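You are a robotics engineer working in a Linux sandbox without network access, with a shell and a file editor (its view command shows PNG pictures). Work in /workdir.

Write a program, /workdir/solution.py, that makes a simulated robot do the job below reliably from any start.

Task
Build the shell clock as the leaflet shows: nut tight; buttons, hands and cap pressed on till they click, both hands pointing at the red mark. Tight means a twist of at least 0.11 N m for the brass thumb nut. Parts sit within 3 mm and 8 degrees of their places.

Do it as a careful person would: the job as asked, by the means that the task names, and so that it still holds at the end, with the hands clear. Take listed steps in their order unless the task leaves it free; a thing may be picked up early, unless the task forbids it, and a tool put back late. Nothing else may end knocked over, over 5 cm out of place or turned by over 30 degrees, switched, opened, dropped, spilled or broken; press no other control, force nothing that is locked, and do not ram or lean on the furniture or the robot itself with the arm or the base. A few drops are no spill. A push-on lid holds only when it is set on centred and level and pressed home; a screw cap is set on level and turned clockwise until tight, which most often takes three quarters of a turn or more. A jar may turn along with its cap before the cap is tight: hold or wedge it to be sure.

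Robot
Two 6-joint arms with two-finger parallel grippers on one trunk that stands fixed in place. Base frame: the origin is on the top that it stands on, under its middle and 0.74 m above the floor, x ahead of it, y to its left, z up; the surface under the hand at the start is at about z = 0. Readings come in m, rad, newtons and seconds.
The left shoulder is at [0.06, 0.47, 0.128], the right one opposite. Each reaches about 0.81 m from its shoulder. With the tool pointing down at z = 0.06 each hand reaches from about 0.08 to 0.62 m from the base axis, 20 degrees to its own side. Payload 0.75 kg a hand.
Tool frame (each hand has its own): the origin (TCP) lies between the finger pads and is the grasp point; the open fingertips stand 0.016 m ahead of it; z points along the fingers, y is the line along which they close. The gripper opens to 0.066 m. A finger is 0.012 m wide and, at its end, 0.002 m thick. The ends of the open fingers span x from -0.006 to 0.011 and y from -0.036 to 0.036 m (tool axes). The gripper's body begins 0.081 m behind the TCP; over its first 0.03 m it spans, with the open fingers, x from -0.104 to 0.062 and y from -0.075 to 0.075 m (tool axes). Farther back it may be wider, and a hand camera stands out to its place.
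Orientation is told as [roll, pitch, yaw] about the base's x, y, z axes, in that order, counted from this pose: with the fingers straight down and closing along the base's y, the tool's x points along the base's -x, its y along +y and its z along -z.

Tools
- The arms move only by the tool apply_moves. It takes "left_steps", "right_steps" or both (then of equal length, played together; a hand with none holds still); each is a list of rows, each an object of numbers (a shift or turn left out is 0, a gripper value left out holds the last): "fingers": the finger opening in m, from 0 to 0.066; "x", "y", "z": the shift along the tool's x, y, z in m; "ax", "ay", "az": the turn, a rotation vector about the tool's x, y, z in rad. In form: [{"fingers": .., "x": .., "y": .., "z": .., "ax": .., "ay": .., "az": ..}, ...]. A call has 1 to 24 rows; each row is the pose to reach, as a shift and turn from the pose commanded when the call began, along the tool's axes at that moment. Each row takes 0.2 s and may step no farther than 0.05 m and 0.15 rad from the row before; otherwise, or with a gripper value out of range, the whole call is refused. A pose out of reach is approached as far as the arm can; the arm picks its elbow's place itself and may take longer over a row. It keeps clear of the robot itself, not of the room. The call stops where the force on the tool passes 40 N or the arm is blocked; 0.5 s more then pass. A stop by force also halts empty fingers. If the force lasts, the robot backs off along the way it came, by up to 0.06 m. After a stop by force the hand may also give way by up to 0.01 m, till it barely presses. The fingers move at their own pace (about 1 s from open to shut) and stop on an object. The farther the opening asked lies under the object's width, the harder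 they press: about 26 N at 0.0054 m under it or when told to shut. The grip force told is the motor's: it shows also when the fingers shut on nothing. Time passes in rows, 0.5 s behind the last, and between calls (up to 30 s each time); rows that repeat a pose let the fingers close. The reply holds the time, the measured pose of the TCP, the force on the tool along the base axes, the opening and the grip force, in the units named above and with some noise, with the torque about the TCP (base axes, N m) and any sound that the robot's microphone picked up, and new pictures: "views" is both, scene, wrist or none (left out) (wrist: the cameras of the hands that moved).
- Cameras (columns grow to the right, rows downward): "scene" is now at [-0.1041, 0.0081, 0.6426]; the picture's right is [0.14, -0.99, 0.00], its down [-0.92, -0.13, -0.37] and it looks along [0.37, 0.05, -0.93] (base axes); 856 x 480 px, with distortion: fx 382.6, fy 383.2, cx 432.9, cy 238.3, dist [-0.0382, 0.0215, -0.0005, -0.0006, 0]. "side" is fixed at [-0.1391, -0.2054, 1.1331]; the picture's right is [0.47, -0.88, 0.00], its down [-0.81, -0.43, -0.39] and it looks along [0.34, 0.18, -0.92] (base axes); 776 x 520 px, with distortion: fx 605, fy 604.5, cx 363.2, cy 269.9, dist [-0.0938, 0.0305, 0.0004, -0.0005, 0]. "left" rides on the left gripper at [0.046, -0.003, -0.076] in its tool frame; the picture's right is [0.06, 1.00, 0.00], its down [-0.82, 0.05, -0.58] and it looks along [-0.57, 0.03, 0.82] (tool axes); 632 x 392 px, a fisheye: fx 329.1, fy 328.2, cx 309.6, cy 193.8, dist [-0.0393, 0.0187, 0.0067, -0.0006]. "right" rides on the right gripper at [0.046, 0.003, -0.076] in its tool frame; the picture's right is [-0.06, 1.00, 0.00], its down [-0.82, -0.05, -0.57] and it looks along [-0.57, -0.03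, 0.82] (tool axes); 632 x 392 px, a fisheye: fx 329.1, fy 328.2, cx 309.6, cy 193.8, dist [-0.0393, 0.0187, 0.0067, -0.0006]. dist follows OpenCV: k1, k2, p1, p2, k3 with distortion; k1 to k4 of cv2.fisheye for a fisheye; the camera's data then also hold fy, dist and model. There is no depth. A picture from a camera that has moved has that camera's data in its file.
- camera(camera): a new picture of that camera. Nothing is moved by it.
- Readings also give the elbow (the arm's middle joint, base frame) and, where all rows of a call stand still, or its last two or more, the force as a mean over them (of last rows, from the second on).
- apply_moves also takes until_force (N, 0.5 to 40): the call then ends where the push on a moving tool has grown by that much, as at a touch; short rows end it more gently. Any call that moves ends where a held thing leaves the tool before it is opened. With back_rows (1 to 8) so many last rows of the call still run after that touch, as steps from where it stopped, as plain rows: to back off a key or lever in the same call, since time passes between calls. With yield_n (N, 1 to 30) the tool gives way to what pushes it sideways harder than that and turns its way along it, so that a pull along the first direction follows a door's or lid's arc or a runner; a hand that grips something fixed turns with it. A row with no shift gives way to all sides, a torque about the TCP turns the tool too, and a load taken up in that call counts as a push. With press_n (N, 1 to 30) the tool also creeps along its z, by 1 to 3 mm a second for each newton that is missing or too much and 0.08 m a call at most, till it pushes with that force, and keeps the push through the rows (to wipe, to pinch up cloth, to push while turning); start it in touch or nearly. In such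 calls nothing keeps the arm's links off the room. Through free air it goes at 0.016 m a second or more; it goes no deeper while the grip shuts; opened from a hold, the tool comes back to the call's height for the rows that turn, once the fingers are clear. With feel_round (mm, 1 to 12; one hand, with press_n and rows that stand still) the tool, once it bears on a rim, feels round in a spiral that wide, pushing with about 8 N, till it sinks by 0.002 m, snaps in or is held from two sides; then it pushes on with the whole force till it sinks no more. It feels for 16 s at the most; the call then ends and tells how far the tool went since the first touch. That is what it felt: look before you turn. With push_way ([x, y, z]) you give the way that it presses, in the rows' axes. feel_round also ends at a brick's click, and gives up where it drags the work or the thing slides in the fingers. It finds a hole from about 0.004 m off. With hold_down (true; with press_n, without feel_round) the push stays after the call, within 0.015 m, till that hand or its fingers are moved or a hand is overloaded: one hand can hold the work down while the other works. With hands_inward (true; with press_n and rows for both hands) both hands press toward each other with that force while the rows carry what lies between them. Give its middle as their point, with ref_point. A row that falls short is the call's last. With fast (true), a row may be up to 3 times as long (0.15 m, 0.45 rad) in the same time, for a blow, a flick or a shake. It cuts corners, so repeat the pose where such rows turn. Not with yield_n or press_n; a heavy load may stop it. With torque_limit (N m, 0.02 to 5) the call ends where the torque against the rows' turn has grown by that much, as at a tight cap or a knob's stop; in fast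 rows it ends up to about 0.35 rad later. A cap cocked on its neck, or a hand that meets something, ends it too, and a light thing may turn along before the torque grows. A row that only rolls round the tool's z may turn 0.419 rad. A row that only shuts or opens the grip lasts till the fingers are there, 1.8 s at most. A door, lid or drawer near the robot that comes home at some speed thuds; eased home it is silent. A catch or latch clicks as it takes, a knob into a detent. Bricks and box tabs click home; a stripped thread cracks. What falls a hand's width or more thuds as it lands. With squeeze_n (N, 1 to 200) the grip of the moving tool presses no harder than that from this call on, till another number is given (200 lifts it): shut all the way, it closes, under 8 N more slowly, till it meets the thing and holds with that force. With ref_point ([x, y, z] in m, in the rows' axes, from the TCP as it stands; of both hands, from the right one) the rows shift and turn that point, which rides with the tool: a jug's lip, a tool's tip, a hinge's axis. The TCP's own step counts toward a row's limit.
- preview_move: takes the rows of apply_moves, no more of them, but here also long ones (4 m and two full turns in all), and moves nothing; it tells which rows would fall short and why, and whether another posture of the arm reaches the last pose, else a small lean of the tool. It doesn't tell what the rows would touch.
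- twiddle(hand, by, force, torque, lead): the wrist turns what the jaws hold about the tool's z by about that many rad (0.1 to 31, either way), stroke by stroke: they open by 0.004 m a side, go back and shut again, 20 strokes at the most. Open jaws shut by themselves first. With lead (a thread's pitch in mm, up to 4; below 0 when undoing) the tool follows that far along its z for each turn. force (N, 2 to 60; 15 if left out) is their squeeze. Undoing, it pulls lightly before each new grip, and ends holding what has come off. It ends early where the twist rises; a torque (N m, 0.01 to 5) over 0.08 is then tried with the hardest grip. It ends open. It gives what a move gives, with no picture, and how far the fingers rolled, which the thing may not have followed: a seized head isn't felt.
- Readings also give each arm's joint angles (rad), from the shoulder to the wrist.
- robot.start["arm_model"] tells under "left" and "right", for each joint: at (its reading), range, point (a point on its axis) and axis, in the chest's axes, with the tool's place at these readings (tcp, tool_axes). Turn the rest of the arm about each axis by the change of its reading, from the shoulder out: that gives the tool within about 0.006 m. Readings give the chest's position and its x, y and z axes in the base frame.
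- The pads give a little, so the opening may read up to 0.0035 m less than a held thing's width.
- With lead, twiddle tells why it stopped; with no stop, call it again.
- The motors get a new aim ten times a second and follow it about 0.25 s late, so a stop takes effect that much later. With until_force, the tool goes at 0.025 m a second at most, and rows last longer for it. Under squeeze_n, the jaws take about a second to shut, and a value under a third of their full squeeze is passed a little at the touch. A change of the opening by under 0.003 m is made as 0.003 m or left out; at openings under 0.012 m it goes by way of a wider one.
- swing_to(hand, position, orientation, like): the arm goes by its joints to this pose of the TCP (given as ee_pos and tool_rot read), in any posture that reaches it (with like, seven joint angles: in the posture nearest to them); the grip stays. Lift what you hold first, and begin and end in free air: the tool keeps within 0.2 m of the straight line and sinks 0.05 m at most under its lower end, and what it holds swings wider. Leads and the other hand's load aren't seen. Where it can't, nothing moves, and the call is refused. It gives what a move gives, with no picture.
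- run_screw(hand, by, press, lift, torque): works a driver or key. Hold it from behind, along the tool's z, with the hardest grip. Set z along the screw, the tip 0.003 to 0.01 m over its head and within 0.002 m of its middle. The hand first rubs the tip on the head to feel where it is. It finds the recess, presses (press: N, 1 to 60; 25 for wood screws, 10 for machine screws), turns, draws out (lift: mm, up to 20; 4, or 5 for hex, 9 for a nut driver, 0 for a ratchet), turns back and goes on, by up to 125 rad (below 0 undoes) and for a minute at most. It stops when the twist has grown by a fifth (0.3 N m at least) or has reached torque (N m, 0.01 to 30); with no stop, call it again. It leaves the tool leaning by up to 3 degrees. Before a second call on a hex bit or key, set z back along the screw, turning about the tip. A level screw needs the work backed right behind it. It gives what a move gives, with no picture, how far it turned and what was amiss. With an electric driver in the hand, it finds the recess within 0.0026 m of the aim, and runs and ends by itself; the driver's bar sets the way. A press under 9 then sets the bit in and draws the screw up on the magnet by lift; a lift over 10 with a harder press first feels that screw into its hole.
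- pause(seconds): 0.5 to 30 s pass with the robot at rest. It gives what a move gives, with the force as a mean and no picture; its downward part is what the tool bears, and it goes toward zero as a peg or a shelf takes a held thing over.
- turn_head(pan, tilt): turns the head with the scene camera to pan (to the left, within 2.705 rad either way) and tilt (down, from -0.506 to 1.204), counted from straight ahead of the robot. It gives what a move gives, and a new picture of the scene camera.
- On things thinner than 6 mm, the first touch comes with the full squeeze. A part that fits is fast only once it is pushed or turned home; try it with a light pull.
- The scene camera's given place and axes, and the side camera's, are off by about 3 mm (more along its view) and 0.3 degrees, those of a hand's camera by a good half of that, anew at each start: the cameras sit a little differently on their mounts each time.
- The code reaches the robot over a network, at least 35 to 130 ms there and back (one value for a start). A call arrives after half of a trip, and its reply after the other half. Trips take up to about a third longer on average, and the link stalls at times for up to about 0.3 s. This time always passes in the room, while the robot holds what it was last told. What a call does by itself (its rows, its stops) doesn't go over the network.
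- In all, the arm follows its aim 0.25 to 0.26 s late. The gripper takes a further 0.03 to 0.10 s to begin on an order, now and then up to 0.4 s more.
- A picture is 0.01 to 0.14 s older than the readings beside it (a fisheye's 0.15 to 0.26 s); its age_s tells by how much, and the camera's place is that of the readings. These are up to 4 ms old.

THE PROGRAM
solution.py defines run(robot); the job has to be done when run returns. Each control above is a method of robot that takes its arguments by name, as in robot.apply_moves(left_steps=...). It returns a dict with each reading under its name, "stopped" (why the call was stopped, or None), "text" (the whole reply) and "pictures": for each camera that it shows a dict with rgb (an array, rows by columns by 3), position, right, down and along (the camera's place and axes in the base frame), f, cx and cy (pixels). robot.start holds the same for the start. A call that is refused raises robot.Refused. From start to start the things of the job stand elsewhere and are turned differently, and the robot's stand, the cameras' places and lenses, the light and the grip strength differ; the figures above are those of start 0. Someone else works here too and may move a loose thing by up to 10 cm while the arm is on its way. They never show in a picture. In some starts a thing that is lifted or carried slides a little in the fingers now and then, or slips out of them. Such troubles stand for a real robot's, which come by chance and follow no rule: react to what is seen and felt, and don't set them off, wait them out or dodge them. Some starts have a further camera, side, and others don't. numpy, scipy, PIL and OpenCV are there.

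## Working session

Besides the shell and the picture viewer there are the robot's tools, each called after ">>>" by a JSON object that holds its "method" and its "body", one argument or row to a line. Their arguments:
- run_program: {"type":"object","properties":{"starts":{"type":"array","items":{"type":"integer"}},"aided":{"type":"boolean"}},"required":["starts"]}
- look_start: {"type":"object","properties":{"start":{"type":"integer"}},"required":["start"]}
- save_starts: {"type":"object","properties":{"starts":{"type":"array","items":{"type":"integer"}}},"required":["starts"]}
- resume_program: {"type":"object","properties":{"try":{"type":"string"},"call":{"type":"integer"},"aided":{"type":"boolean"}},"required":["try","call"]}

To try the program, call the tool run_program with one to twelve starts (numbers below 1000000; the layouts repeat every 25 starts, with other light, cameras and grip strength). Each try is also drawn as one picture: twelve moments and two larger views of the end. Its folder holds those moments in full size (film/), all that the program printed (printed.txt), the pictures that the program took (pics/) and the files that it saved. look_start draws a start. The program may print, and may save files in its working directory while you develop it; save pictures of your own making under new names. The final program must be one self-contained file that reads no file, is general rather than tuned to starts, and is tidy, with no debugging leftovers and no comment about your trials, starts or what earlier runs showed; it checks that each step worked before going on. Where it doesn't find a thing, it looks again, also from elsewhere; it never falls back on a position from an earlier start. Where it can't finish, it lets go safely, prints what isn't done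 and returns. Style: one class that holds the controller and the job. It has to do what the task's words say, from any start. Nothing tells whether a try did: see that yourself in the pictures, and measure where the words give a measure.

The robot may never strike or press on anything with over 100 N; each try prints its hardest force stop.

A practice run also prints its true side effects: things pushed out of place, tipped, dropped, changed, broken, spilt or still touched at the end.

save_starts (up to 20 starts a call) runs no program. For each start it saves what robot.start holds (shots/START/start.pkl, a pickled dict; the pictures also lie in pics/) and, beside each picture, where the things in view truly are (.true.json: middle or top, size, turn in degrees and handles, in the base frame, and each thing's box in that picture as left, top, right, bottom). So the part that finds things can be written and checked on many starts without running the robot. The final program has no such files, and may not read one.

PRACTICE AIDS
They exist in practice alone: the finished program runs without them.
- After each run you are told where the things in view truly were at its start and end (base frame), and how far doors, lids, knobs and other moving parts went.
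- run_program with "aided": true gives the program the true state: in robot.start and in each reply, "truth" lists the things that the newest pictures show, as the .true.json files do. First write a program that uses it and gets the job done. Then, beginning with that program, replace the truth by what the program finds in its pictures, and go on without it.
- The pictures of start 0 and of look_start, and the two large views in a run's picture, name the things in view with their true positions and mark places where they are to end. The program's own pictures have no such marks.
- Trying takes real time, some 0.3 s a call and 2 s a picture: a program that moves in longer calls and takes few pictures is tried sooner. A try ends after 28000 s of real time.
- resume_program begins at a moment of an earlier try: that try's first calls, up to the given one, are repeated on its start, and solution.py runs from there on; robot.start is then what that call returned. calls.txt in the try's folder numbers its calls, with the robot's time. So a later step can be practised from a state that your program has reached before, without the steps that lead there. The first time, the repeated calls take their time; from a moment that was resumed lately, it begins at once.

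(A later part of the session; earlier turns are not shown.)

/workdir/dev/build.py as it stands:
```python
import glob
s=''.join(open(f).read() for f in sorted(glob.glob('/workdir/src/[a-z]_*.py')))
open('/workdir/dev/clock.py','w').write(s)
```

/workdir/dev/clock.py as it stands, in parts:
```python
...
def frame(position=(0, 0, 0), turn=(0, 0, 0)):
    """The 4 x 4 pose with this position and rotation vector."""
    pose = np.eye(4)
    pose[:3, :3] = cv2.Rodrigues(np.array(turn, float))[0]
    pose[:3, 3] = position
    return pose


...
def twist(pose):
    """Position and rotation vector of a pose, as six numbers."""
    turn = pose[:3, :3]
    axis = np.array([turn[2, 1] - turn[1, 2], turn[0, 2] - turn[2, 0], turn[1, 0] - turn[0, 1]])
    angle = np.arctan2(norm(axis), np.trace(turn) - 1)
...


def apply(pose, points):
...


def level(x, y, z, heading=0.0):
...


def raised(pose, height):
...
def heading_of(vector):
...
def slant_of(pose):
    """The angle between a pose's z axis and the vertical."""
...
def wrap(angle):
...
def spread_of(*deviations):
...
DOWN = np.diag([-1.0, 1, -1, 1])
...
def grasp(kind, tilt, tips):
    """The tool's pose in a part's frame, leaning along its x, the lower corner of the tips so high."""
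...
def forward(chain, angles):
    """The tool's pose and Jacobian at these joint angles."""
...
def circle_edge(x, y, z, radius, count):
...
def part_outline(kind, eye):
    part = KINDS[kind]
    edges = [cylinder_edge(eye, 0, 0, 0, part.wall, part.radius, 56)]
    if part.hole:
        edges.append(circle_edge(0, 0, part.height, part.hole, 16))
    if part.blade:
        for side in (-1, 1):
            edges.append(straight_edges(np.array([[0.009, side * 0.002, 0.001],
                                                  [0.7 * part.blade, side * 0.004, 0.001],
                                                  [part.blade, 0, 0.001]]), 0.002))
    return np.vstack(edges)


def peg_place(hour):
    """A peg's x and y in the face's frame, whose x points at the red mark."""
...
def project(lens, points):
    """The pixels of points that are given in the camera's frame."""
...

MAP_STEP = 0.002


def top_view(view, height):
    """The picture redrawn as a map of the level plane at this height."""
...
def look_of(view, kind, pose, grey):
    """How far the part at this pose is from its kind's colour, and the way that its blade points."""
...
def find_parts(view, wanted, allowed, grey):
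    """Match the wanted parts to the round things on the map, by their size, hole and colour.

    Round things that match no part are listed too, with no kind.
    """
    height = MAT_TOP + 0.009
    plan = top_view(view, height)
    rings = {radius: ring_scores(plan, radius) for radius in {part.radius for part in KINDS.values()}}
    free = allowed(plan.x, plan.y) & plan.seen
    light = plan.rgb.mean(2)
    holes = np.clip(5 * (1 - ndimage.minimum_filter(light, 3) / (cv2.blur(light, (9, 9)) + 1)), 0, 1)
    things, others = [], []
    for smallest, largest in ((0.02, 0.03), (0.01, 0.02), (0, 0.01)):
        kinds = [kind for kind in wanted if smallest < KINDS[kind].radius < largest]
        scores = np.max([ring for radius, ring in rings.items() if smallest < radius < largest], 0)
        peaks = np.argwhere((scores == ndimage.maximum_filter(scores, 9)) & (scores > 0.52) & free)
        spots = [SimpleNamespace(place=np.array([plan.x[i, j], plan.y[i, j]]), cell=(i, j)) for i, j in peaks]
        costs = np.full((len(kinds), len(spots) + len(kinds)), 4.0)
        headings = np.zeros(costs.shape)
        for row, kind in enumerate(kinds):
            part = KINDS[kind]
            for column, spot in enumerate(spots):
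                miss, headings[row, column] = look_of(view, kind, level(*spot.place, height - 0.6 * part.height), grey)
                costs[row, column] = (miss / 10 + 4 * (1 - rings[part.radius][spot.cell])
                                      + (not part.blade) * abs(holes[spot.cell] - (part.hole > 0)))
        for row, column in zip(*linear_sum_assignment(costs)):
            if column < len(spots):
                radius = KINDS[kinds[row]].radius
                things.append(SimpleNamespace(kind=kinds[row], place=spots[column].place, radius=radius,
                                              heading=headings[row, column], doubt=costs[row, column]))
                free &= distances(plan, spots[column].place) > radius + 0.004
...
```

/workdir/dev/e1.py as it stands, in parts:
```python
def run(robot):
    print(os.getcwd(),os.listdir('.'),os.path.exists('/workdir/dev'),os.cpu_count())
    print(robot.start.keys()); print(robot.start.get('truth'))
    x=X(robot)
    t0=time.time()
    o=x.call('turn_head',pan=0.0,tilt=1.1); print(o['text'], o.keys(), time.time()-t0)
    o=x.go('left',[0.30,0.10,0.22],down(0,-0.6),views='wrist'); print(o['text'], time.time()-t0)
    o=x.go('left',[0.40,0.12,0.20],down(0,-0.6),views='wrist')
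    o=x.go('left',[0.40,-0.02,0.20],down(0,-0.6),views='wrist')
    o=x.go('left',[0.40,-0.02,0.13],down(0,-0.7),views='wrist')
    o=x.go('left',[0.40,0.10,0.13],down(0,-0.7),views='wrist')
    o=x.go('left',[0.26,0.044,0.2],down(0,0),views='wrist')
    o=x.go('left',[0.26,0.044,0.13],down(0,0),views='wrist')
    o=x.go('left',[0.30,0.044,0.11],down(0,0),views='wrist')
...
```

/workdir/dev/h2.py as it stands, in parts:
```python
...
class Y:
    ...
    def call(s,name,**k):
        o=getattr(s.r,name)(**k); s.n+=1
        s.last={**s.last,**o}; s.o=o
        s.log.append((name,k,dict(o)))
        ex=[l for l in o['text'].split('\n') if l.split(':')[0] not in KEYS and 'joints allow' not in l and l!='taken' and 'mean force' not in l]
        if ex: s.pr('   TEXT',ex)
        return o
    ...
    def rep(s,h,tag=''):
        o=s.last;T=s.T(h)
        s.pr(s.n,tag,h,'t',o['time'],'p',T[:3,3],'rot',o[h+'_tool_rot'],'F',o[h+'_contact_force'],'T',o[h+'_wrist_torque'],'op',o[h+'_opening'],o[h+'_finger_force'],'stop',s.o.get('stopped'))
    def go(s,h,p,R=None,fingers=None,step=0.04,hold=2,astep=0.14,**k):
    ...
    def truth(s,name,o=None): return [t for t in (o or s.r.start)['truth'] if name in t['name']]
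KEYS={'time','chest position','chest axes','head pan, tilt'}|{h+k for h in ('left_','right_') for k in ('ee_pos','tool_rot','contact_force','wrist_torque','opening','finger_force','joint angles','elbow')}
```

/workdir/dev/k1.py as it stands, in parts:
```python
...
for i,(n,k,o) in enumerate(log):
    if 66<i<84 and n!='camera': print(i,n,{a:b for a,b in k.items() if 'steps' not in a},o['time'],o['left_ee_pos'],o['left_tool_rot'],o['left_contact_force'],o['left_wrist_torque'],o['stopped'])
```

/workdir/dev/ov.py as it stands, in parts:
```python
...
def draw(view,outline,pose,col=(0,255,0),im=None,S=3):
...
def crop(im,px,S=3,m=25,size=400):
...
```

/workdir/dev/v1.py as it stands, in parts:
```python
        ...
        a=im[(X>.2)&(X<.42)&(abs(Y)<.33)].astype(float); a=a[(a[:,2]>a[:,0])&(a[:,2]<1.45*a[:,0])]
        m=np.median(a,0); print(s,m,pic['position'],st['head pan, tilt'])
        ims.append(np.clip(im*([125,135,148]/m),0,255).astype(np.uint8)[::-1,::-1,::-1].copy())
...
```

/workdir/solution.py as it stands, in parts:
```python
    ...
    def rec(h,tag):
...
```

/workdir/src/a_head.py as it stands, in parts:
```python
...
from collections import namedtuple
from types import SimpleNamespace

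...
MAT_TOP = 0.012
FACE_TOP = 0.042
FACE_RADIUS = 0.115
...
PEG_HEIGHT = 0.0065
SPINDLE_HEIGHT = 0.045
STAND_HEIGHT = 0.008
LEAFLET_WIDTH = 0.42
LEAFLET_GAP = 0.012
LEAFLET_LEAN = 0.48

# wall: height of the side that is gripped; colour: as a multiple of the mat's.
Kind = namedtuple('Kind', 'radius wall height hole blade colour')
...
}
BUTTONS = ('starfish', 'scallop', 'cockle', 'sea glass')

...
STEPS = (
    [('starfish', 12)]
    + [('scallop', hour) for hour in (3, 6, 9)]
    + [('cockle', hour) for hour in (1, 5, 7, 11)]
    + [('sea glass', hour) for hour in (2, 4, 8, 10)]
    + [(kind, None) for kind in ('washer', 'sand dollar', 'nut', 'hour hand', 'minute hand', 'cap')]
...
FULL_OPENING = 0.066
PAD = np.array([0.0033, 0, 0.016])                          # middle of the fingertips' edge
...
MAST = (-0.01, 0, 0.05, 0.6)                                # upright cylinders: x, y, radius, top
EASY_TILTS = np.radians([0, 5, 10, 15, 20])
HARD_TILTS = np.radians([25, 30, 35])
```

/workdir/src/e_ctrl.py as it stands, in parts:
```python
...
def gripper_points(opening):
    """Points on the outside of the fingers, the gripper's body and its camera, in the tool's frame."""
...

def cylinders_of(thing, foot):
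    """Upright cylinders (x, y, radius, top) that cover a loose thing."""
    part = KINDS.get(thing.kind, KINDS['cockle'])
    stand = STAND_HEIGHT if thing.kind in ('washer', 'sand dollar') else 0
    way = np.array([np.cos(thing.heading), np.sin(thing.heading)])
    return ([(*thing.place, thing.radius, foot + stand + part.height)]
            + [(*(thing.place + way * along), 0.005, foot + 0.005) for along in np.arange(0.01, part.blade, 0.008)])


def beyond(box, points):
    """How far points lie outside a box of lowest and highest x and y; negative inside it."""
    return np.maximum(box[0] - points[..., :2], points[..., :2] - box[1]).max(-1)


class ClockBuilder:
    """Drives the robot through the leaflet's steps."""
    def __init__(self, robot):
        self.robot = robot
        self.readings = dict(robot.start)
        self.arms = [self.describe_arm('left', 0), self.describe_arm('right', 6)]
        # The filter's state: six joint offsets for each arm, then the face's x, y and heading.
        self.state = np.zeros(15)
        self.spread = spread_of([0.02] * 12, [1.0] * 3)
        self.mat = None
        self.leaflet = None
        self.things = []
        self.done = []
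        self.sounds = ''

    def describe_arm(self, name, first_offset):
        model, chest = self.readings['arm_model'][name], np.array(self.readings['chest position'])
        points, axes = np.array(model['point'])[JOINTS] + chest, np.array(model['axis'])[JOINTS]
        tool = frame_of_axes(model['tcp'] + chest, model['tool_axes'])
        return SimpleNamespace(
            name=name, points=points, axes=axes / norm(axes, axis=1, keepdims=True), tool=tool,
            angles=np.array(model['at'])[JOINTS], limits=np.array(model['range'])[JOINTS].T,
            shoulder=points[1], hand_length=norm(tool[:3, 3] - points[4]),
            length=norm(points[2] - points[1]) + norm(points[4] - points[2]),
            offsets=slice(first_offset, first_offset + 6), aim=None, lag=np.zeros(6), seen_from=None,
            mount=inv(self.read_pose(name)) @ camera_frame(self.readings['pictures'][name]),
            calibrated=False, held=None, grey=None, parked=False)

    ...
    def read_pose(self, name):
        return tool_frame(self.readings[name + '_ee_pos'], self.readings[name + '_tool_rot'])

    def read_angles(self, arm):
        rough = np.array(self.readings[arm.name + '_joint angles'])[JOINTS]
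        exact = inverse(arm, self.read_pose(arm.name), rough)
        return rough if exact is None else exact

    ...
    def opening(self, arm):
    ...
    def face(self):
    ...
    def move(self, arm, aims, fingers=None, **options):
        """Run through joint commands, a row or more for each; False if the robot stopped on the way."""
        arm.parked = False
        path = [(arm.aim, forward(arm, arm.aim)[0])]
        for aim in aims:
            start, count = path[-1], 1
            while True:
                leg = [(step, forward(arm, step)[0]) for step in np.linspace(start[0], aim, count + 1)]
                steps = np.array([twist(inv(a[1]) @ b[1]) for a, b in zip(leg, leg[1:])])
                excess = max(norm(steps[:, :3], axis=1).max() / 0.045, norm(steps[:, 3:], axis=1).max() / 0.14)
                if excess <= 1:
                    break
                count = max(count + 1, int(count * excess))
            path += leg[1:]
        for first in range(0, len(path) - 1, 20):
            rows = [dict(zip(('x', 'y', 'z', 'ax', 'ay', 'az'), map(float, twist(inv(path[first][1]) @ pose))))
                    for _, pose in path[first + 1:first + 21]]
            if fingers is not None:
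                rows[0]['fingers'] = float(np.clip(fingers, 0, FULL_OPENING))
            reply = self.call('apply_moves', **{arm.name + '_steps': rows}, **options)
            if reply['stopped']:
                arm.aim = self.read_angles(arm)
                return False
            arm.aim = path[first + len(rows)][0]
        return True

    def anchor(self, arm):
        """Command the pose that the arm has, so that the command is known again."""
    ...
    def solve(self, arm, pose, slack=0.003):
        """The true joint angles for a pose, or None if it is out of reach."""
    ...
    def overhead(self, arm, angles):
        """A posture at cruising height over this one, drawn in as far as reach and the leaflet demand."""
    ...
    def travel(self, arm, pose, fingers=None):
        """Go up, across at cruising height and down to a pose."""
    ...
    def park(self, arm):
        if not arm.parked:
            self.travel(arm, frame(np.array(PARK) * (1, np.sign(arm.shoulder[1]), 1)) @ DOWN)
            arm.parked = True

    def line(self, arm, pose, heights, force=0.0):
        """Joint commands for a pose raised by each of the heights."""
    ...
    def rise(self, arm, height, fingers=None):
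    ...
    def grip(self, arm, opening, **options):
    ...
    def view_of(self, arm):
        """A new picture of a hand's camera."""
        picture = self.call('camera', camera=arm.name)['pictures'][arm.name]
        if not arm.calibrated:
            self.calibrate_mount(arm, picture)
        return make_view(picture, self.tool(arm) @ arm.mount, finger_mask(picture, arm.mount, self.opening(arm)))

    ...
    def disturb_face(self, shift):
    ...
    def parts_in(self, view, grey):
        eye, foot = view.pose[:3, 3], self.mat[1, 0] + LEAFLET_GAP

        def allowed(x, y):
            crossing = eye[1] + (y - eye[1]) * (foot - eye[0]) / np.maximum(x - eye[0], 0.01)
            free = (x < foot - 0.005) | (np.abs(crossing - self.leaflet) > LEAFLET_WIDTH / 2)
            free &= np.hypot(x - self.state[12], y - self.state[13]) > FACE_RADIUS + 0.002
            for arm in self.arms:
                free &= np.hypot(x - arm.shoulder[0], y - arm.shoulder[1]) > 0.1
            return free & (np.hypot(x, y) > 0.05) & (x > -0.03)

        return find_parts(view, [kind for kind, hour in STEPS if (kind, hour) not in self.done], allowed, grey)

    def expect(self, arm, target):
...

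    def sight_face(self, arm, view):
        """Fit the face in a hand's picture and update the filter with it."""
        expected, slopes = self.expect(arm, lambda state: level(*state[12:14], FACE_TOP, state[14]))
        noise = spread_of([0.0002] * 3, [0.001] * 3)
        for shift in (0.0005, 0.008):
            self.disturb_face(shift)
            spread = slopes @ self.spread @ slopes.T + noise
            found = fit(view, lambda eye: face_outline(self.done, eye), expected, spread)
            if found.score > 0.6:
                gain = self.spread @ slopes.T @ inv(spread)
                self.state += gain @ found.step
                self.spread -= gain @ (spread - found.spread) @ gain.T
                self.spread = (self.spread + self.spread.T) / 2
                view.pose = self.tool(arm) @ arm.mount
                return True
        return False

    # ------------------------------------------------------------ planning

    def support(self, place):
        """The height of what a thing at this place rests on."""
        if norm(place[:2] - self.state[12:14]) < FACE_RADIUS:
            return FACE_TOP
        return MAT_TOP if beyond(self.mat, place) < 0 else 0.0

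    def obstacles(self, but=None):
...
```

```bash
cd /workdir; grep -h "heard" runs/006_start2/log.txt | cut -c1-600; python - <<'E'
p='src/a_head.py'; s=open(p).read()
a=s.index("# wall: height"); b=s.index("BUTTONS =")
s=s[:a]+'''# wall: height of the side that is gripped; tips: how far above the foot the fingers end;
# seat: height above the face when mounted; colour: as a multiple of the mat's.
Kind = namedtuple('Kind', 'radius wall height hole blade stand tips seat colour')
KINDS = {
    'starfish': Kind(0.016, 0.010, 0.013, 0, 0, 0, 0.0025, 0, (1.90, 1.15, 0.55)),
    'scallop': Kind(0.016, 0.010, 0.016, 0, 0, 0, 0.0025, 0, (1.90, 1.25, 1.28)),
    'cockle': Kind(0.016, 0.010, 0.018, 0, 0, 0, 0.0025, 0, (1.95, 1.82, 1.70)),
    'sea glass': Kind(0.016, 0.010, 0.017, 0, 0, 0, 0.0025, 0, (0.55, 1.05, 0.95)),
    'washer': Kind(0.014, 0.004, 0.004, 0.0048, 0, 0.008, -0.001, 0, (1.55, 1.15, 0.78)),
    'sand dollar': Kind(0.027, 0.004, 0.007, 0.0045, 0, 0.008, -0.001, 0.004, (1.90, 1.82, 1.70)),
    'nut': Kind(0.0122, 0.008, 0.008, 0.004, 0, 0, 0.002, 0.011, (1.75, 1.50, 0.80)),
    'hour hand': Kind(0.008, 0.007, 0.007, 0.0032, 0.048, 0, 0.0015, 0.021, (0.40, 0.50, 0.95)),
    'minute hand': Kind(0.008, 0.007, 0.007, 0.0022, 0.067, 0, 0.0015, 0.029, (1.65, 0.70, 0.60)),
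    'cap': Kind(0.007, 0.008, 0.013, 0, 0, 0, 0.002, 0.037, (1.90, 1.82, 1.75)),
}
'''+s[b:]
s=s.replace("STAND_HEIGHT = 0.008\n","")
s=s.replace("HARD_TILTS = np.radians([25, 30, 35])","HARD_TILTS = np.radians([25, 30, 35])\nFINGER_ROOM = 0.006                                         # between an open finger and the part\nLOOK = 0.035                                                # height of the first look over a goal")
open(p,'w').write(s)
p='src/c_vision.py'; s=open(p).read()
s=s.replace('''np.array([[0.009, side * 0.002, 0.001],
                                                  [0.7 * part.blade, side * 0.004, 0.001],
                                                  [part.blade, 0, 0.001]])''','''np.array([[0.01, side * 0.003, 0.001],
                                                  [0.68 * part.blade, side * 0.0045, 0.001],
                                                  [part.blade, side * 0.0007, 0.001]])''')
s+='''

def without(view, points):
    """The view with the hull of some points, given in the camera's frame, hidden."""
    hidden = np.zeros(view.clear.shape, np.uint8)
    cv2.fillConvexPoly(hidden, cv2.convexHull(np.int32(np.rint(project(view.lens, points)))), 1)
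    return SimpleNamespace(**{**vars(view), 'clear': view.clear * (1 - cv2.dilate(hidden, np.ones((9, 9))))})
'''
open(p,'w').write(s)

p='src/e_ctrl.py'; s=open(p).read()
a=s.index("def cylinders_of"); b=s.index("def beyond")
s=s[:a]+'''def cylinders_of(kind, pose):
    """Upright cylinders (x, y, radius, top) that cover a part."""
    part = KINDS[kind or 'cockle']
    top = apply(pose, (0, 0, part.height))[2] + part.radius * np.sin(slant_of(pose))
    blade = [(*apply(pose, (along, 0, 0.004)), 0.005) for along in np.arange(0.01, part.blade, 0.008)]
    return [(*apply(pose, (0, 0, part.wall / 2))[:2], part.radius, top)] + [(x, y, r, z) for x, y, z, r in blade]


def wide_for(kind):
    return min(2 * (KINDS[kind].radius + FINGER_ROOM), FULL_OPENING)


def cheapest(options):
    return min((option for option in options if option is not None), key=lambda option: option.cost, default=None)


'''+s[b:]
a=s.index("    # ------------------------------------------------------------ planning")
s=s[:a]
s=s.replace('''        return find_parts(view, [kind for kind, hour in STEPS if (kind, hour) not in self.done], allowed, grey)
''','''        things = find_parts(view, [kind for kind, hour in STEPS if (kind, hour) not in self.done], allowed, grey)
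        for thing in things:
            part = KINDS[thing.kind or 'cockle']
            foot = self.support(thing.place) + part.stand
            place = eye[:2] + (thing.place - eye[:2]) * (eye[2] - foot - 0.6 * part.height) / (eye[2] - MAP_HEIGHT)
            thing.pose = level(*place, foot, thing.heading)
        return things
''')
s=s.replace('''            if reply['stopped']:
                arm.aim = self.read_angles(arm)
                return False''','''            if reply['stopped'] or 'press_n' in options:
                arm.aim, arm.anchored = self.read_angles(arm), False
                return not reply['stopped']''')
s=s.replace("        arm.aim = self.read_angles(arm)\n        self.call('swing_to'","        arm.aim, arm.anchored = self.read_angles(arm), True\n        self.call('swing_to'")
s=s.replace("            arm.parked = True\n","            if not arm.anchored:\n                self.anchor(arm)\n            arm.parked = True\n")
s=s.replace("grey=None, parked=False)","parked=False, anchored=False)")
open(p,'w').write(s)
p='src/d_top.py'; s=open(p).read()
s=s.replace("MAP_STEP = 0.002\n","MAP_STEP = 0.002\nMAP_HEIGHT = MAT_TOP + 0.009\n").replace("    height = MAT_TOP + 0.009\n    plan = top_view(view, height)\n    rings","    plan = top_view(view, MAP_HEIGHT)\n    rings")
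s=s.replace("                miss, headings[row, column] = look_of(view, kind, level(*spot.place, height - 0.6 * part.height), grey)","                pose = level(*spot.place, MAP_HEIGHT - 0.6 * part.height)\n                miss, headings[row, column] = look_of(view, kind, pose, grey)")
open(p,'w').write(s)
E
cat > src/f_plan.py <<'E'
    def sight_thing(self, arm, view, thing, shift):
        """Fit a loose part in a hand's picture, within about so much of where it is thought to be."""
        spread = spread_of([shift] * 3, 0.02, 0.02, 12 * shift)
        found = fit(view, partial(part_outline, thing.kind), inv(view.pose) @ thing.pose, spread)
        if found.score < 0.6:
            return False
        pose = view.pose @ found.pose
        middle = apply(pose, (0, 0, KINDS[thing.kind].wall / 2))
        thing.pose = level(*middle, heading_of(pose[:3, 0])) @ frame((0, 0, -KINDS[thing.kind].wall / 2))
        return True

    def sight_held(self, arm, view):
        """Fit the held part in its hand's picture; False if it is gone."""
        held = arm.held
        if self.opening(arm) < 2 * KINDS[held.kind].radius - 0.005:
            return False
        axes = np.kron(np.eye(2), held.gripped[:3, :3].T)
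        for slip in (1, 4):
            spread = spread_of(0.0012 * slip, 0.0005, 0.0012 * slip, 0.01, 0.015 * slip ** 2, 0.01)
            spread = axes @ spread @ axes.T + spread_of([0] * 5, 0.04 * slip)
            found = fit(view, partial(part_outline, held.kind), inv(arm.mount) @ held.gripped, spread)
            if found.score > 0.6:
                held.pose = arm.mount @ found.pose
                held.gripped = held.gripped if slip == 1 else held.pose
                return True
        return False

    def sight_both(self, arm):
        """Find the held part and the face in one picture."""
        view = self.view_of(arm)
        if not self.sight_held(arm, view):
            return False
        part, pose = KINDS[arm.held.kind], inv(arm.mount) @ arm.held.pose
        rims = [circle_edge(0, 0, z, part.radius, 24)[:, :3] for z in (0, part.wall)]
        view = without(view, apply(pose, np.vstack(rims + [[0, 0, part.height]])))
        if part.blade:
            view = without(view, apply(pose, [(x, y, 0) for x in (0, part.blade) for y in (-0.005, 0.005)]))
        return self.sight_face(arm, view)

    def look_at(self, arm, place, turn=0.0):
        """A hand camera's view of a place from well above."""
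        way = place[:2] - arm.shoulder[:2]
        place = arm.shoulder[:2] + way * min(1, 0.5 / norm(way))
        pose = level(*place, 0.16, heading_of(way) + turn) @ DOWN
        return self.view_of(arm) if self.travel(arm, pose, FULL_OPENING) else None

    def study_face(self, arm):
        """Learn an arm's joint offsets from two views of the face."""
        for turn in (-0.5, 0.5):
            view = self.look_at(arm, self.state[12:14], turn)
            if view is not None:
                self.sight_face(arm, view)
        self.park(arm)

    # ------------------------------------------------------------ planning

    def support(self, place):
        """The height of what a thing at this place rests on."""
        if norm(place[:2] - self.state[12:14]) < FACE_RADIUS:
            return FACE_TOP
        return MAT_TOP if beyond(self.mat, place) < 0 else 0.0

    def seat(self, step):
        """The pose in which a step's part is to end."""
        kind, hour = step
        return self.face() @ level(*(peg_place(hour) if hour else (0, 0)), KINDS[kind].seat)

    def obstacles(self, but=None):
        """Everything that stands on the table or on the face's pegs, as upright cylinders."""
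        cylinders = [MAST]
        for arm in self.arms:
            cylinders += [(*arm.shoulder[:2], 0.1, 0.02), (*arm.shoulder[:2], 0.06, 0.2)]
        for kind, hour in self.done:
            if hour:
                cylinders += cylinders_of(kind, self.seat((kind, hour)))
        for thing in self.things:
            if thing is not but:
                cylinders += cylinders_of(thing.kind, thing.pose)
        return np.array(cylinders)

    def stretch(self, arm, pose):
        return norm(apply(pose, (0, 0, -arm.hand_length)) - arm.shoulder)

    def leaflet_gap(self, pose, opening):
        if self.leaflet is None:
            return np.inf
        x, y, z = apply(pose, gripper_points(opening)).T
        ahead = (self.mat[1, 0] + LEAFLET_GAP + LEAFLET_LEAN * z - x) / np.hypot(1, LEAFLET_LEAN)
        return np.max([ahead, np.abs(y - self.leaflet) - LEAFLET_WIDTH / 2, z - 0.29], 0).min()

    def clearance(self, pose, opening, cylinders):
        """How far the gripper stays from everything, where just over a floor counts as far."""
        points = apply(pose, gripper_points(opening))
        gaps = norm(points[:, None, :2] - cylinders[:, :2], axis=2) - cylinders[:, 2]
        gaps = [np.maximum(gaps, 3 * (points[:, None, 2] - cylinders[:, 3])).min()]
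        for aside, top in ((-np.inf, 0), (beyond(self.mat, points), MAT_TOP),
                           (norm(points[:, :2] - self.state[12:14], axis=1) - FACE_RADIUS, FACE_TOP)):
            gaps.append(np.maximum(aside, 0.012 + 3 * (points[:, 2] - top)).min())
        return min(*gaps, self.leaflet_gap(pose, opening) - 0.005)

    def stance(self, arm, pose, hold, turn, cylinders, opening, rise):
        """The tool's pose for a hold on a part that is turned so about its axis, with its cost, or None."""
        tool = pose @ frame(turn=(0, 0, np.radians(turn))) @ hold
        stretch = self.stretch(arm, raised(tool, rise))
        if stretch > arm.length - 0.014:
            return None
        gap = self.clearance(tool, opening, cylinders)
        angles = self.solve(arm, tool) if gap > -0.003 else None
        if angles is None or abs(angles[5]) > 2.9:
            return None
        cost = (300 * max(0, 0.008 - gap) + 0.1 * abs(angles[5]) + abs(angles[3])
                + 20 * max(0, stretch - arm.length + 0.03))
        return SimpleNamespace(cost=cost, tool=tool, turn=turn)

    def carry(self, arm, thing, start, goal, rise, tilts):
        """The cheapest way for an arm to bring a thing from one pose to another, or None."""
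        part, cylinders, best = KINDS[thing.kind], self.obstacles(but=thing), None
        turns = [turn + half for turn in range(-30, 31, 10) for half in (0, 180)] if part.blade else ALL_TURNS
        for tilt in tilts:
            if best is not None and best.cost < 3 * tilt:
                break
            hold = grasp(thing.kind, tilt, part.tips)
            takes = [self.stance(arm, start, hold, turn, cylinders, wide_for(thing.kind), LOOK) for turn in turns]
            if not any(takes):
                continue
            puts = [self.stance(arm, goal, hold, turn, cylinders, wide_for(thing.kind), rise) for turn in turns]
            for take, put in zip(takes, puts) if part.blade else [(cheapest(takes), cheapest(puts))]:
                if take and put:
                    cost = take.cost + put.cost + 3 * tilt + bool(part.blade) * abs(np.sin(np.radians(take.turn)))
                    best = cheapest([best, SimpleNamespace(cost=cost, arm=arm, thing=thing, take=take, hold=hold)])
        return best

    def free_spots(self, thing):
        """Level poses at which a thing could be left for the other hand, the likeliest first."""
        part, cylinders = KINDS[thing.kind], self.obstacles(but=thing)
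        cylinders = np.vstack([cylinders, (*self.state[12:14], FACE_RADIUS + 0.005, FACE_TOP), (0, 0, 0.09, 0)])
        spots = []
        for x, y, heading in product(np.arange(0.04, self.mat[1, 0] - 0.04, 0.02), np.arange(-0.3, 0.31, 0.02),
                                     np.arange(8) * np.pi / 4 if part.blade else [0]):
            pose = level(x, y, self.support(np.array([x, y])), heading)
            body = np.array(cylinders_of(thing.kind, pose))
            gaps = norm(body[:, None, :2] - cylinders[:, :2], axis=2) - body[:, None, 2] - cylinders[:, 2]
            edge = beyond(self.mat, body) * np.sign(beyond(self.mat, body[0])) - body[:, 2]
            if gaps.min() > 0.015 and edge.min() > 0.012:
                spots.append(pose)
        return sorted(spots, key=lambda pose: max(norm(pose[:2, 3] - arm.shoulder[:2]) for arm in self.arms))

    def plan(self, step):
        """Which thing to take next, with which arm and how; spot tells where it is left on the way."""
        kind, hour = step
        things = [thing for thing in self.things if thing.kind == kind]
        goal, entry = self.seat(step), PEG_HEIGHT if hour else SPINDLE_HEIGHT - KINDS[kind].seat
        for tilts in (EASY_TILTS, np.r_[EASY_TILTS, HARD_TILTS]):
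            last_tilts = [0] if kind == 'nut' else tilts
            routes = [self.carry(arm, thing, thing.pose, goal, entry + 0.01, last_tilts)
                      for arm in self.arms for thing in things]
            for route in filter(None, routes):
                route.spot = None
                route.cost += 0.5 * route.thing.doubt + route.thing.failures
            for thing in things if not any(route and route.cost < 4 for route in routes) else []:
                for spot in self.free_spots(thing)[:24:3]:
                    last = cheapest(self.carry(arm, thing, spot, goal, entry + 0.01, last_tilts) for arm in self.arms)
                    first = last and cheapest(self.carry(arm, thing, thing.pose, spot, 0.02, tilts) for arm in self.arms)
                    if first:
                        first.spot, first.cost = spot, first.cost + last.cost + 2 + 0.5 * thing.doubt + thing.failures
                        routes.append(first)
            if any(routes):
                return cheapest(routes)
        return None

E
cat > src/g_job.py <<'E'
    # ------------------------------------------------------------ handling

    def pick(self, route):
        """Look closely at a thing, grip it and lift it."""
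        arm, thing = route.arm, route.thing
        part, wide = KINDS[thing.kind], wide_for(thing.kind)
        hold = frame(turn=(0, 0, np.radians(route.take.turn))) @ route.hold
        if not self.travel(arm, raised(thing.pose @ hold, LOOK), wide):
            return False
        for height, tolerance, shift in ((LOOK, 0.004, 0.005), (0.008, 0.0015, 0.0015)):
            self.align(arm, raised(thing.pose @ hold, height), 0.008, tolerance)
            heading = heading_of(thing.pose[:3, 0])
            if not self.sight_thing(arm, self.view_of(arm), thing, shift):
                return False
            if not part.blade:
                thing.pose = level(*thing.pose[:3, 3], heading)
        if norm(self.align(arm, thing.pose @ hold, 0.008, 0.001)) > 0.004:
            return False
        gripped = inv(self.tool(arm)) @ thing.pose
        gripped[1, 3] = 0
        self.grip(arm, 0)
        arm.held = SimpleNamespace(kind=thing.kind, gripped=gripped, pose=gripped)
        self.rise(arm, 0.03)
        self.things.remove(thing)
        return self.sight_held(arm, self.view_of(arm))

    def stance_for_held(self, arm, goal, rise):
        held, cylinders = arm.held, self.obstacles()
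        return cheapest(self.stance(arm, goal, inv(held.pose), turn, cylinders, wide_for(held.kind), rise)
                        for turn in ([0] if KINDS[held.kind].blade else ALL_TURNS))

    def let_go(self, arm):
        self.grip(arm, min(self.opening(arm) + 0.009, FULL_OPENING))
        arm.held = None

    def set_down(self, arm, spot):
        """Leave the held part at a free spot."""
        stance = self.stance_for_held(arm, spot, 0.02)
        if stance is None or not self.travel(arm, raised(stance.tool, 0.02)):
            return False
        self.align(arm, raised(stance.tool, 0.008), 0.008, 0.003)
        self.move(arm, self.line(arm, stance.tool, [0.005, 0.002, 0, -0.001, -0.001]))
        self.let_go(arm)
        self.rise(arm, 0.03)
        return True

    def hover(self, arm, step, turn, height):
        """Bring the held part to a height straight over its seat, by sight."""
        def goal():
            return self.seat(step) @ frame(turn=(0, 0, np.radians(turn))) @ inv(arm.held.pose)

        for attempt in range(4):
            self.align(arm, raised(goal(), height), 0.008, 0.0004)
            if not self.sight_both(arm):
                return None
            miss = (self.tool(arm) @ arm.held.pose)[:3, 3] - raised(self.seat(step), height)[:3, 3]
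            if norm(miss[:2]) < 0.0005 + 0.0002 * attempt:
                break
        return goal()

    def height_over(self, arm, step):
        return (self.tool(arm) @ arm.held.pose)[2, 3] - self.seat(step)[2, 3]

    def push_home(self, arm, goal):
        """Push down harder and harder till the part clicks."""
        self.sounds = ''
        for force in (10, 18, 26, 33):
            if 'snap' in self.sounds or not self.move(arm, self.line(arm, goal, [0] * 3, force)):
                break
        self.move(arm, self.line(arm, self.tool(arm), [0] * 2))
        self.disturb_face(0.002)
        return 'snap' in self.sounds

    def mount(self, arm, step):
        """Put the held part on its peg or on the spindle."""
        kind, hour = step
        entry = (PEG_HEIGHT if hour else SPINDLE_HEIGHT - KINDS[kind].seat) + 0.003
        stance = self.stance_for_held(arm, self.seat(step), entry + 0.008)
        if stance is None:
            return False
        over = self.overhead(arm, self.solve(arm, raised(stance.tool, entry + 0.008)))
        if not self.travel(arm, forward(arm, over)[0]) or not self.sight_both(arm):
            return False
        goal = self.hover(arm, step, stance.turn, entry)
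        if goal is None:
            return False
        self.sounds = ''
        self.move(arm, self.line(arm, goal, np.r_[np.arange(entry, 0, -0.002)[1:], 0, 0]))
        seated = self.finish(arm, step, goal)
        self.let_go(arm)
        self.rise(arm, entry + 0.02)
        return seated

    def finish(self, arm, step, goal):
        if step[0] in ('washer', 'sand dollar'):
            return True
        return 'snap' in self.sounds or self.push_home(arm, goal)

    # ------------------------------------------------------------ the job

    def try_step(self, step):
        """One go at a step; True once its part is on."""
        route = self.plan(step) if self.survey() else None
        if route is None:
            return False
        arm = route.arm
        if not self.pick(route):
            if arm.held:
                self.let_go(arm)
            return False
        if route.spot is not None:
            self.set_down(arm, route.spot)
            return False
        return self.mount(arm, step)

    def build(self):
        for arm in self.arms:
            self.anchor(arm)
        self.call('turn_head', pan=0.0, tilt=1.15)
        if self.survey():
            for arm in self.arms:
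                self.study_face(arm)
        for step in STEPS:
            if not any(self.try_step(step) for _ in range(4)):
                break
            self.done.append(step)
        for arm in self.arms:
            self.park(arm)
        for kind, hour in STEPS[len(self.done):]:
            print('Not done:', kind, f'at {hour}' if hour else '')


def run(robot):
    ClockBuilder(robot).build()
E
python - <<'E'
p='/workdir/src/a_head.py'; s=open(p).read()
s=s.replace("from types import","from functools import partial\nfrom itertools import product\nfrom types import")
s=s.replace("FINGER_ROOM =","ALL_TURNS = range(0, 360, 15)                               # degrees about a round part's axis\nFINGER_ROOM =")
open(p,'w').write(s)
p='/workdir/src/e_ctrl.py'; s=open(p).read()
s=s.replace("            thing.pose = level(*place, foot, thing.heading)\n","            thing.pose, thing.failures = level(*place, foot, thing.heading), 0\n")
open(p,'w').write(s)
E
cat > dev/wrap.py <<'E'
"""Development wrapper: logs, overlays, state snapshots, replay."""
import sys,os,time,pickle,json,copy,traceback,functools
sys.path.insert(0,'/workdir/dev')
import clock
from clock import *
import ov
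np.set_printoptions(precision=1,suppress=True,linewidth=220,floatmode='fixed')
KEYS={'time','chest position','chest axes','head pan, tilt'}|{h+k for h in ('left_','right_') for k in ('ee_pos','tool_rot','contact_force','wrist_torque','opening','finger_force','joint angles','elbow','mean force')}
def extra(o): return [l for l in o['text'].split('\n') if l.split(':')[0] not in KEYS and 'joints allow' not in l and l!='taken' and 'stops so far' not in l]
def strip(o):
    o=dict(o)
    if o.get('pictures'): o['pictures']={k:{**p,'rgb':cv2.imencode('.png',p['rgb'])[1]} for k,p in o['pictures'].items()}
    return o
def unstrip(o):
    o=dict(o)
    if o.get('pictures'): o['pictures']={k:{**p,'rgb':cv2.imdecode(p['rgb'],1)} for k,p in o['pictures'].items()}
    return o
real_fit=clock.fit
class Dev(ClockBuilder):
    out='.'
    def __init__(s,robot,snap=None):
        s.f=open(s.out+'/log.txt','w'); s.n=0; s.nf=0; s.depth=0; s.stack=[]; s.rec=open(s.out+'/rec.pkl','wb'); os.makedirs(s.out+'/ov',exist_ok=True); os.makedirs(s.out+'/snap',exist_ok=True)
        pickle.dump(strip(robot.start),s.rec)
        clock.fit=s.fit
        if snap is None: super().__init__(robot)
        else:
            s.__dict__.update(pickle.load(open(snap,'rb'))); s.robot=robot; s.readings.update(robot.start)
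    def snap(s,tag):
        d={k:v for k,v in s.__dict__.items() if k not in('f','rec','robot','depth','stack')}
        d['readings']={k:v for k,v in d['readings'].items() if k!='pictures'}
        pickle.dump(d,open('%s/snap/%04d_%s.pkl'%(s.out,s.n,tag.replace(' ','_')),'wb'))
    def pr(s,*a): print('%4d'%s.n+' '*s.depth,*a,file=s.f,flush=True)
    def call(s,control,**k):
        o=super().call(control,**k); s.n+=1
        pickle.dump((control,k,strip(o)),s.rec); s.rec.flush()
        ex=extra(o) if control not in('camera','turn_head') else []
        if ex: s.pr('TEXT',str(ex)[:400])
        return o
    def fit(s,view,outline,expected,spread):
        f=real_fit(view,outline,expected,spread); s.nf+=1
        tag=s.stack[-1] if s.stack else ''
        if f.score: s.pr('fit',s.nf,tag,'%.2f n%d'%(f.score,f.count),f.step*1000,'sd',np.sqrt(np.diag(f.spread))*1000)
        else: s.pr('fit',s.nf,tag,'nothing')
        try:
            im,px=ov.draw(view,outline,expected,(0,0,255),S=2)
            if f.score: im,px=ov.draw(view,outline,f.pose,(0,255,0),im,S=2)
            if tag not in('sight_face',) and len(px): im=ov.crop(im,px,S=2,m=20,size=320)
            cv2.putText(im,'%d %.2f'%(s.nf,f.score),(3,im.shape[0]-6),0,.6,(255,255,0),2)
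            cv2.imwrite('%s/ov/%04d_%s.jpg'%(s.out,s.nf,tag),im)
        except Exception as e: s.pr('overlay',e)
        return f
    def truth(s,name): return [t for t in s.readings.get('truth') or [] if name in t['name']]
    def st(s,arm):
        r=s.readings; return 'tip %s F %s T %.2f op %.1f/%.0f'%(apply(s.tool(arm),PAD)*1000,np.array(r[arm.name+'_contact_force']),r[arm.name+'_wrist_torque'][2],s.opening(arm)*1000,r[arm.name+'_finger_force'])
    def move(s,arm,aims,fingers=None,**k):
        r=super().move(arm,aims,fingers,**k)
        if s.stack and s.stack[-1] not in('align','travel','rise'): s.pr('move',s.st(arm),k or '')
        return r
    def align(s,arm,pose,*a,**k):
        n=s.n; s.stack.append('align'); m=super().align(arm,pose,*a,**k); s.stack.pop()
        s.pr('align x%d'%(s.n-n),m*1000,'rot',twist(s.tool(arm)@inv(pose))[3:]*1000,'lag',arm.lag*1000); return m
    def plan(s,step):
        t=time.process_time(); r=super().plan(step)
        s.pr('PLAN',step,'t=%.0f'%s.readings['time'],r and '%s cost %.1f at %s turn %d tilt %.0f spot %s'%(r.arm.name,r.cost,r.thing.pose[:3,3]*1000,r.take.turn,np.degrees(slant_of(r.hold@DOWN)),None if r.spot is None else r.spot[:3,3]*1000),'cpu %.1f'%(time.process_time()-t))
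        return r
    def survey(s):
        r=super().survey(); s.pr('survey',r,'face',s.state[12:]*1000,' '.join('%s:%.1f'%((t.kind or '?')[:3],t.doubt) for t in s.things)); return r
    def try_step(s,step):
        s.snap(step[0]+str(step[1] or '')); r=super().try_step(step); s.pr('STEP',step,r); return r
def traced(name):
    def m(s,*a,**k):
        s.stack.append(name)
        if name in('mount','finish'): s.snap(name)
        try: r=getattr(ClockBuilder,name)(s,*a,**k)
        finally: s.stack.pop()
        if name in SAY: s.pr(name,'->',r if not isinstance(r,np.ndarray) else 'pose')
        if name=='sight_face' and r:
            arm=a[0]; s.pr('  off',s.state[arm.offsets]*1000,'face',s.state[12:]*1000,*(['held-seat',getattr(s,'_miss')(arm)] if arm.held and hasattr(s,'_step') else []))
        return r
    setattr(Dev,name,m)
SAY=('pick','mount','set_down','push_home','tighten','press_top','check')
for n in SAY+('sight_face','sight_thing','sight_held','calibrate_mount','travel','rise','finish'):
    if hasattr(ClockBuilder,n): traced(n)
def _miss(s,arm):
    h=inv(s.seat(s._step))@s.tool(arm)@arm.held.pose; return np.r_[h[:3,3],h[:2,2],heading_of(h[:3,0])]*1000
Dev._miss=_miss
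_ts=Dev.try_step
def _try(s,step): s._step=step; return _ts(s,step)
Dev.try_step=_try
def guarded(d,f):
    try: f()
    except Exception: traceback.print_exc(); d.pr(traceback.format_exc())
    print('done',len(d.done),'calls',d.n,'t',d.readings['time'],'cpu',round(time.process_time()))
E
cat > dev/p1.py <<'E'
from ov import *
import time
for s in (0,2,14,18,20):
    st=pickle.load(open(f'../shots/{s}/start.pkl','rb'))
    c=ClockBuilder(SimpleNamespace(start=st,camera=lambda camera:{**st,'text':''}))
    for a in c.arms: a.parked=True
    c.survey(); print('start',s,c.state[12:])
    for step in STEPS:
        t=time.time(); r=c.plan(step)
        print(' ',step,r and (r.arm.name,round(r.cost,1),r.thing.pose[:3,3].round(2),r.take.turn,round(np.degrees(slant_of(r.hold@DOWN))),None if r.spot is None else r.spot[:3,3]),round(time.time()-t,1)) if r is None or r.spot is not None or r.cost>2.5 or time.time()-t>3 else 0
        if r: c.things.remove(r.thing)
        c.done.append(step)
E
cd dev; python build.py; time python p1.py
```

```text
   TEXT ['left_mean force: [-0.62, 0.94, 9.97]', 'right_mean force: [0.29, 0.48, -0.13]', 'the left tool went since the first touch: [-0.0076, 0.0015, -0.0067]', 'heard: snap', 'stopped in row 10 (left hand): it sank and bears again, or is held from two sides; the commanded pose is now the measured one']
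start 0 [0.186  0.024  1.5664]Traceback (most recent call last):
  File "/workdir/dev/p1.py", line 11, in <module>
    if r: c.things.remove(r.thing)
          ~~~~~~~~~~~~~~~^^^^^^^^^
ValueError: The truth value of an array with more than one element is ambiguous. Use a.any() or a.all()

real	0m1.929s
user	0m1.563s
sys	0m0.345s
```

```bash
cd /workdir; sed -i 's/        self.things.remove(thing)/        self.things = [other for other in self.things if other is not thing]/' src/g_job.py; cd dev; sed -i 's/c.things.remove(r.thing)/c.things=[x for x in c.things if x is not r.thing]/' p1.py;  python build.py; time python p1.py
```

```text
start 0 [0.186  0.024  1.5664]
  ('scallop', 9) ('left', np.float64(2.7), array([0.35, 0.35, 0.01]), 330, 0, None) 0.2
start 2 [0.302  0.04   0.0037]
  ('sea glass', 10) ('left', np.float64(2.8), array([0.36, 0.42, 0.  ]), 270, 0, None) 0.2
start 14 [ 0.348  -0.178   1.4839]
  ('scallop', 9) ('left', np.float64(2.6), array([0.47, 0.17, 0.01]), 330, 0, array([0.3  , 0.   , 0.012])) 2.1
  ('cockle', 7) ('left', np.float64(2.4), array([0.44, 0.08, 0.01]), 300, 0, array([0.3  , 0.   , 0.012])) 4.1
  ('sea glass', 8) ('left', np.float64(3.1), array([0.4 , 0.2 , 0.01]), 315, 0, array([0.22 , 0.   , 0.012])) 4.8
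  ('sea glass', 10) ('left', np.float64(5.0), array([0.2 , 0.21, 0.  ]), 270, 0, array([0.22 , 0.   , 0.012])) 2.8
  ('hour hand', None) None 3.5
start 18 [ 0.35   -0.102  -0.0086]
  ('starfish', 12) ('left', np.float64(2.7), array([0.31, 0.22, 0.01]), 345, 0, array([ 0.14, -0.08,  0.  ])) 1.8
  ('scallop', 9) None 0.0
  ('sea glass', 4) ('left', np.float64(2.5), array([0.24, 0.23, 0.01]), 300, 0, array([0.22 , 0.02 , 0.012])) 5.4
  ('hour hand', None) ('right', np.float64(9.3), array([ 0.19, -0.3 ,  0.  ]), -30, 35, None) 3.8
start 20 [ 0.318  -0.076   1.4619]
  ('scallop', 6) ('left', np.float64(2.3), array([0.44, 0.11, 0.01]), 315, 0, array([0.22 , 0.06 , 0.012])) 3.6
  ('cockle', 5) ('left', np.float64(2.3), array([0.39, 0.19, 0.01]), 330, 0, array([0.22 , 0.06 , 0.012])) 6.2
  ('cockle', 7) ('left', np.float64(2.3), array([0.43, 0.19, 0.01]), 330, 0, array([0.22 , 0.06 , 0.012])) 4.5
  ('sea glass', 4) ('left', np.float64(2.7), array([0.21, 0.28, 0.01]), 315, 0, array([0.22 , 0.06 , 0.012])) 5.5
  ('nut', None) ('left', np.float64(2.2), array([0.36, 0.07, 0.01]), 300, 0, array([0.14, 0.08, 0.  ])) 1.2
  ('hour hand', None) ('right', np.float64(5.4), array([ 0.18, -0.34,  0.  ]), -30, 0, None) 2.1
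real	1m8.145s
user	1m8.114s
sys	0m0.370s
```

```bash
cd /workdir
cat > solution.py <<'E'
import sys; sys.path.insert(0,'/workdir/dev')
from wrap import *
def run(robot):
    d=Dev(robot)
    def job():
        for arm in d.arms: d.anchor(arm)
        d.call('turn_head', pan=0.0, tilt=1.15)
        d.survey()
        for arm in d.arms: d.study_face(arm)
        for step in [STEPS[0],STEPS[1],STEPS[12],STEPS[13]]:
            if any(d.try_step(step) for _ in range(2)): d.done.append(step)
        for arm in d.arms: d.park(arm)
        d.snap('end')
    guarded(d,job)
E
```

```text
(no output)
```

>>> {"method": "run_program", "body": {
  "starts": [0,2],
  "aided": true
}}

```text
start 0: the program ran to its end; ended at 451 s after 189 calls; force stops 0; side effects: clock hour7 is still touched; picture: runs/009_start0/film.png
truly, at the start (base frame, m): clock face middle [0.182, 0.026, 0.049], turned 0.0 degrees; cork washer middle [0.146, -0.206, 0.022], turned 90.0 degrees; drilled sand dollar middle [0.246, -0.206, 0.024], turned 90.0 degrees; starfish button middle [0.195, 0.343, 0.019], turned -175.0 degrees; scallop button middle [0.349, 0.351, 0.02], turned -116.0 degrees; scallop button middle [0.206, 0.174, 0.02], turned -90.0 degrees; scallop button middle [0.361, 0.174, 0.02], turned -90.0 degrees; cockle button middle [0.286, 0.174, 0.021], turned -90.0 degrees; cockle button middle [0.041, 0.238, 0.009], turned 135.0 degrees; cockle button middle [0.265, 0.3, 0.021], turned 21.0 degrees; cockle button middle [0.342, 0.247, 0.021], turned 27.0 degrees; sea glass button middle [0.031, 0.174, 0.009], turned 125.0 degrees; sea glass button middle [0.276, 0.359, 0.021], turned -16.0 degrees; sea glass button middle [0.206, 0.244, 0.021],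 turned -90.0 degrees; sea glass button middle [0.092, 0.354, 0.021], turned 146.0 degrees; brass thumb nut middle [0.327, -0.158, 0.016], turned 25.0 degrees
truly, at the end (base frame, m): clock face middle [0.181, 0.025, 0.049], turned 0.0 degrees; cork washer middle [0.181, 0.025, 0.044], turned 98.0 degrees; drilled sand dollar middle [0.181, 0.025, 0.05], turned 105.0 degrees; starfish button middle [0.181, 0.114, 0.049], turned 156.0 degrees; scallop button middle [0.349, 0.351, 0.02], turned -116.0 degrees; scallop button middle [0.258, 0.033, 0.053], turned -98.0 degrees; scallop button middle [0.361, 0.174, 0.02], turned -90.0 degrees; cockle button middle [0.286, 0.174, 0.021], turned -90.0 degrees; cockle button middle [0.041, 0.238, 0.009], turned 135.0 degrees; cockle button middle [0.297, 0.454, 0.206], turned 71.0 degrees; cockle button middle [0.342, 0.247, 0.021], turned 26.0 degrees; sea glass button middle [0.031, 0.174, 0.009], turned 125.0 degrees; sea glass button middle [0.276, 0.359, 0.021], turned -16.0 degrees; sea glass button middle [0.206, 0.244, 0.021], turned -90.0 degrees; sea glass button middle [0.092, 0.354, 0.021], turned 146.0 degrees; brass thumb nut middle [0.327, -0.158, 0.016], turned 25.0 degrees
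done 3 calls 189 t 450.5 cpu 14

start 2: the program ran to its end; ended at 244 s after 117 calls; force stops 0; side effects: none; picture: runs/009_start2/film.png
truly, at the start (base frame, m): clock face middle [0.296, 0.044, 0.049], turned -90.0 degrees; cork washer middle [0.196, -0.156, 0.022], turned 90.0 degrees; drilled sand dollar middle [0.296, -0.156, 0.024], turned 90.0 degrees; starfish button middle [0.242, 0.401, 0.019], turned -126.0 degrees; scallop button middle [0.414, 0.37, 0.02], turned 141.0 degrees; scallop button middle [0.256, 0.224, 0.02], turned -90.0 degrees; scallop button middle [0.406, 0.261, 0.02], turned 172.0 degrees; cockle button middle [0.336, 0.224, 0.021], turned -90.0 degrees; cockle button middle [0.183, 0.33, 0.021], turned 163.0 degrees; cockle button middle [0.336, 0.294, 0.021], turned -90.0 degrees; cockle button middle [0.411, 0.294, 0.021], turned -90.0 degrees; sea glass button middle [0.082, 0.226, 0.009], turned -148.0 degrees; sea glass button middle [0.341, 0.41, 0.021], turned 45.0 degrees; sea glass button middle [0.258, 0.304, 0.021], turned 50.0 degrees; sea glass button middle [0.184, 0.404, 0.021], turned 92.0 degrees; brass thumb nut middle [0.365, -0.113, 0.016], turned -58.0 degrees
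truly, at the end (base frame, m): clock face middle [0.295, 0.046, 0.049], turned -90.0 degrees; cork washer middle [0.295, 0.046, 0.044], turned 81.0 degrees; drilled sand dollar middle [0.294, 0.045, 0.05], turned 105.0 degrees; starfish button middle [0.384, 0.046, 0.05], turned -170.0 degrees; scallop button middle [0.414, 0.37, 0.02], turned 141.0 degrees; scallop button middle [0.295, -0.043, 0.05], turned -93.0 degrees; scallop button middle [0.406, 0.261, 0.02], turned 172.0 degrees; cockle button middle [0.336, 0.224, 0.021], turned -90.0 degrees; cockle button middle [0.183, 0.33, 0.021], turned 163.0 degrees; cockle button middle [0.336, 0.294, 0.021], turned -90.0 degrees; cockle button middle [0.411, 0.294, 0.021], turned -90.0 degrees; sea glass button middle [0.082, 0.226, 0.009], turned -148.0 degrees; sea glass button middle [0.341, 0.41, 0.021], turned 45.0 degrees; sea glass button middle [0.258, 0.304, 0.021], turned 50.0 degrees; sea glass button middle [0.184, 0.404, 0.021], turned 92.0 degrees; brass thumb nut middle [0.365, -0.113, 0.016], turned -58.0 degrees
done 4 calls 117 t 243.8 cpu 10
```

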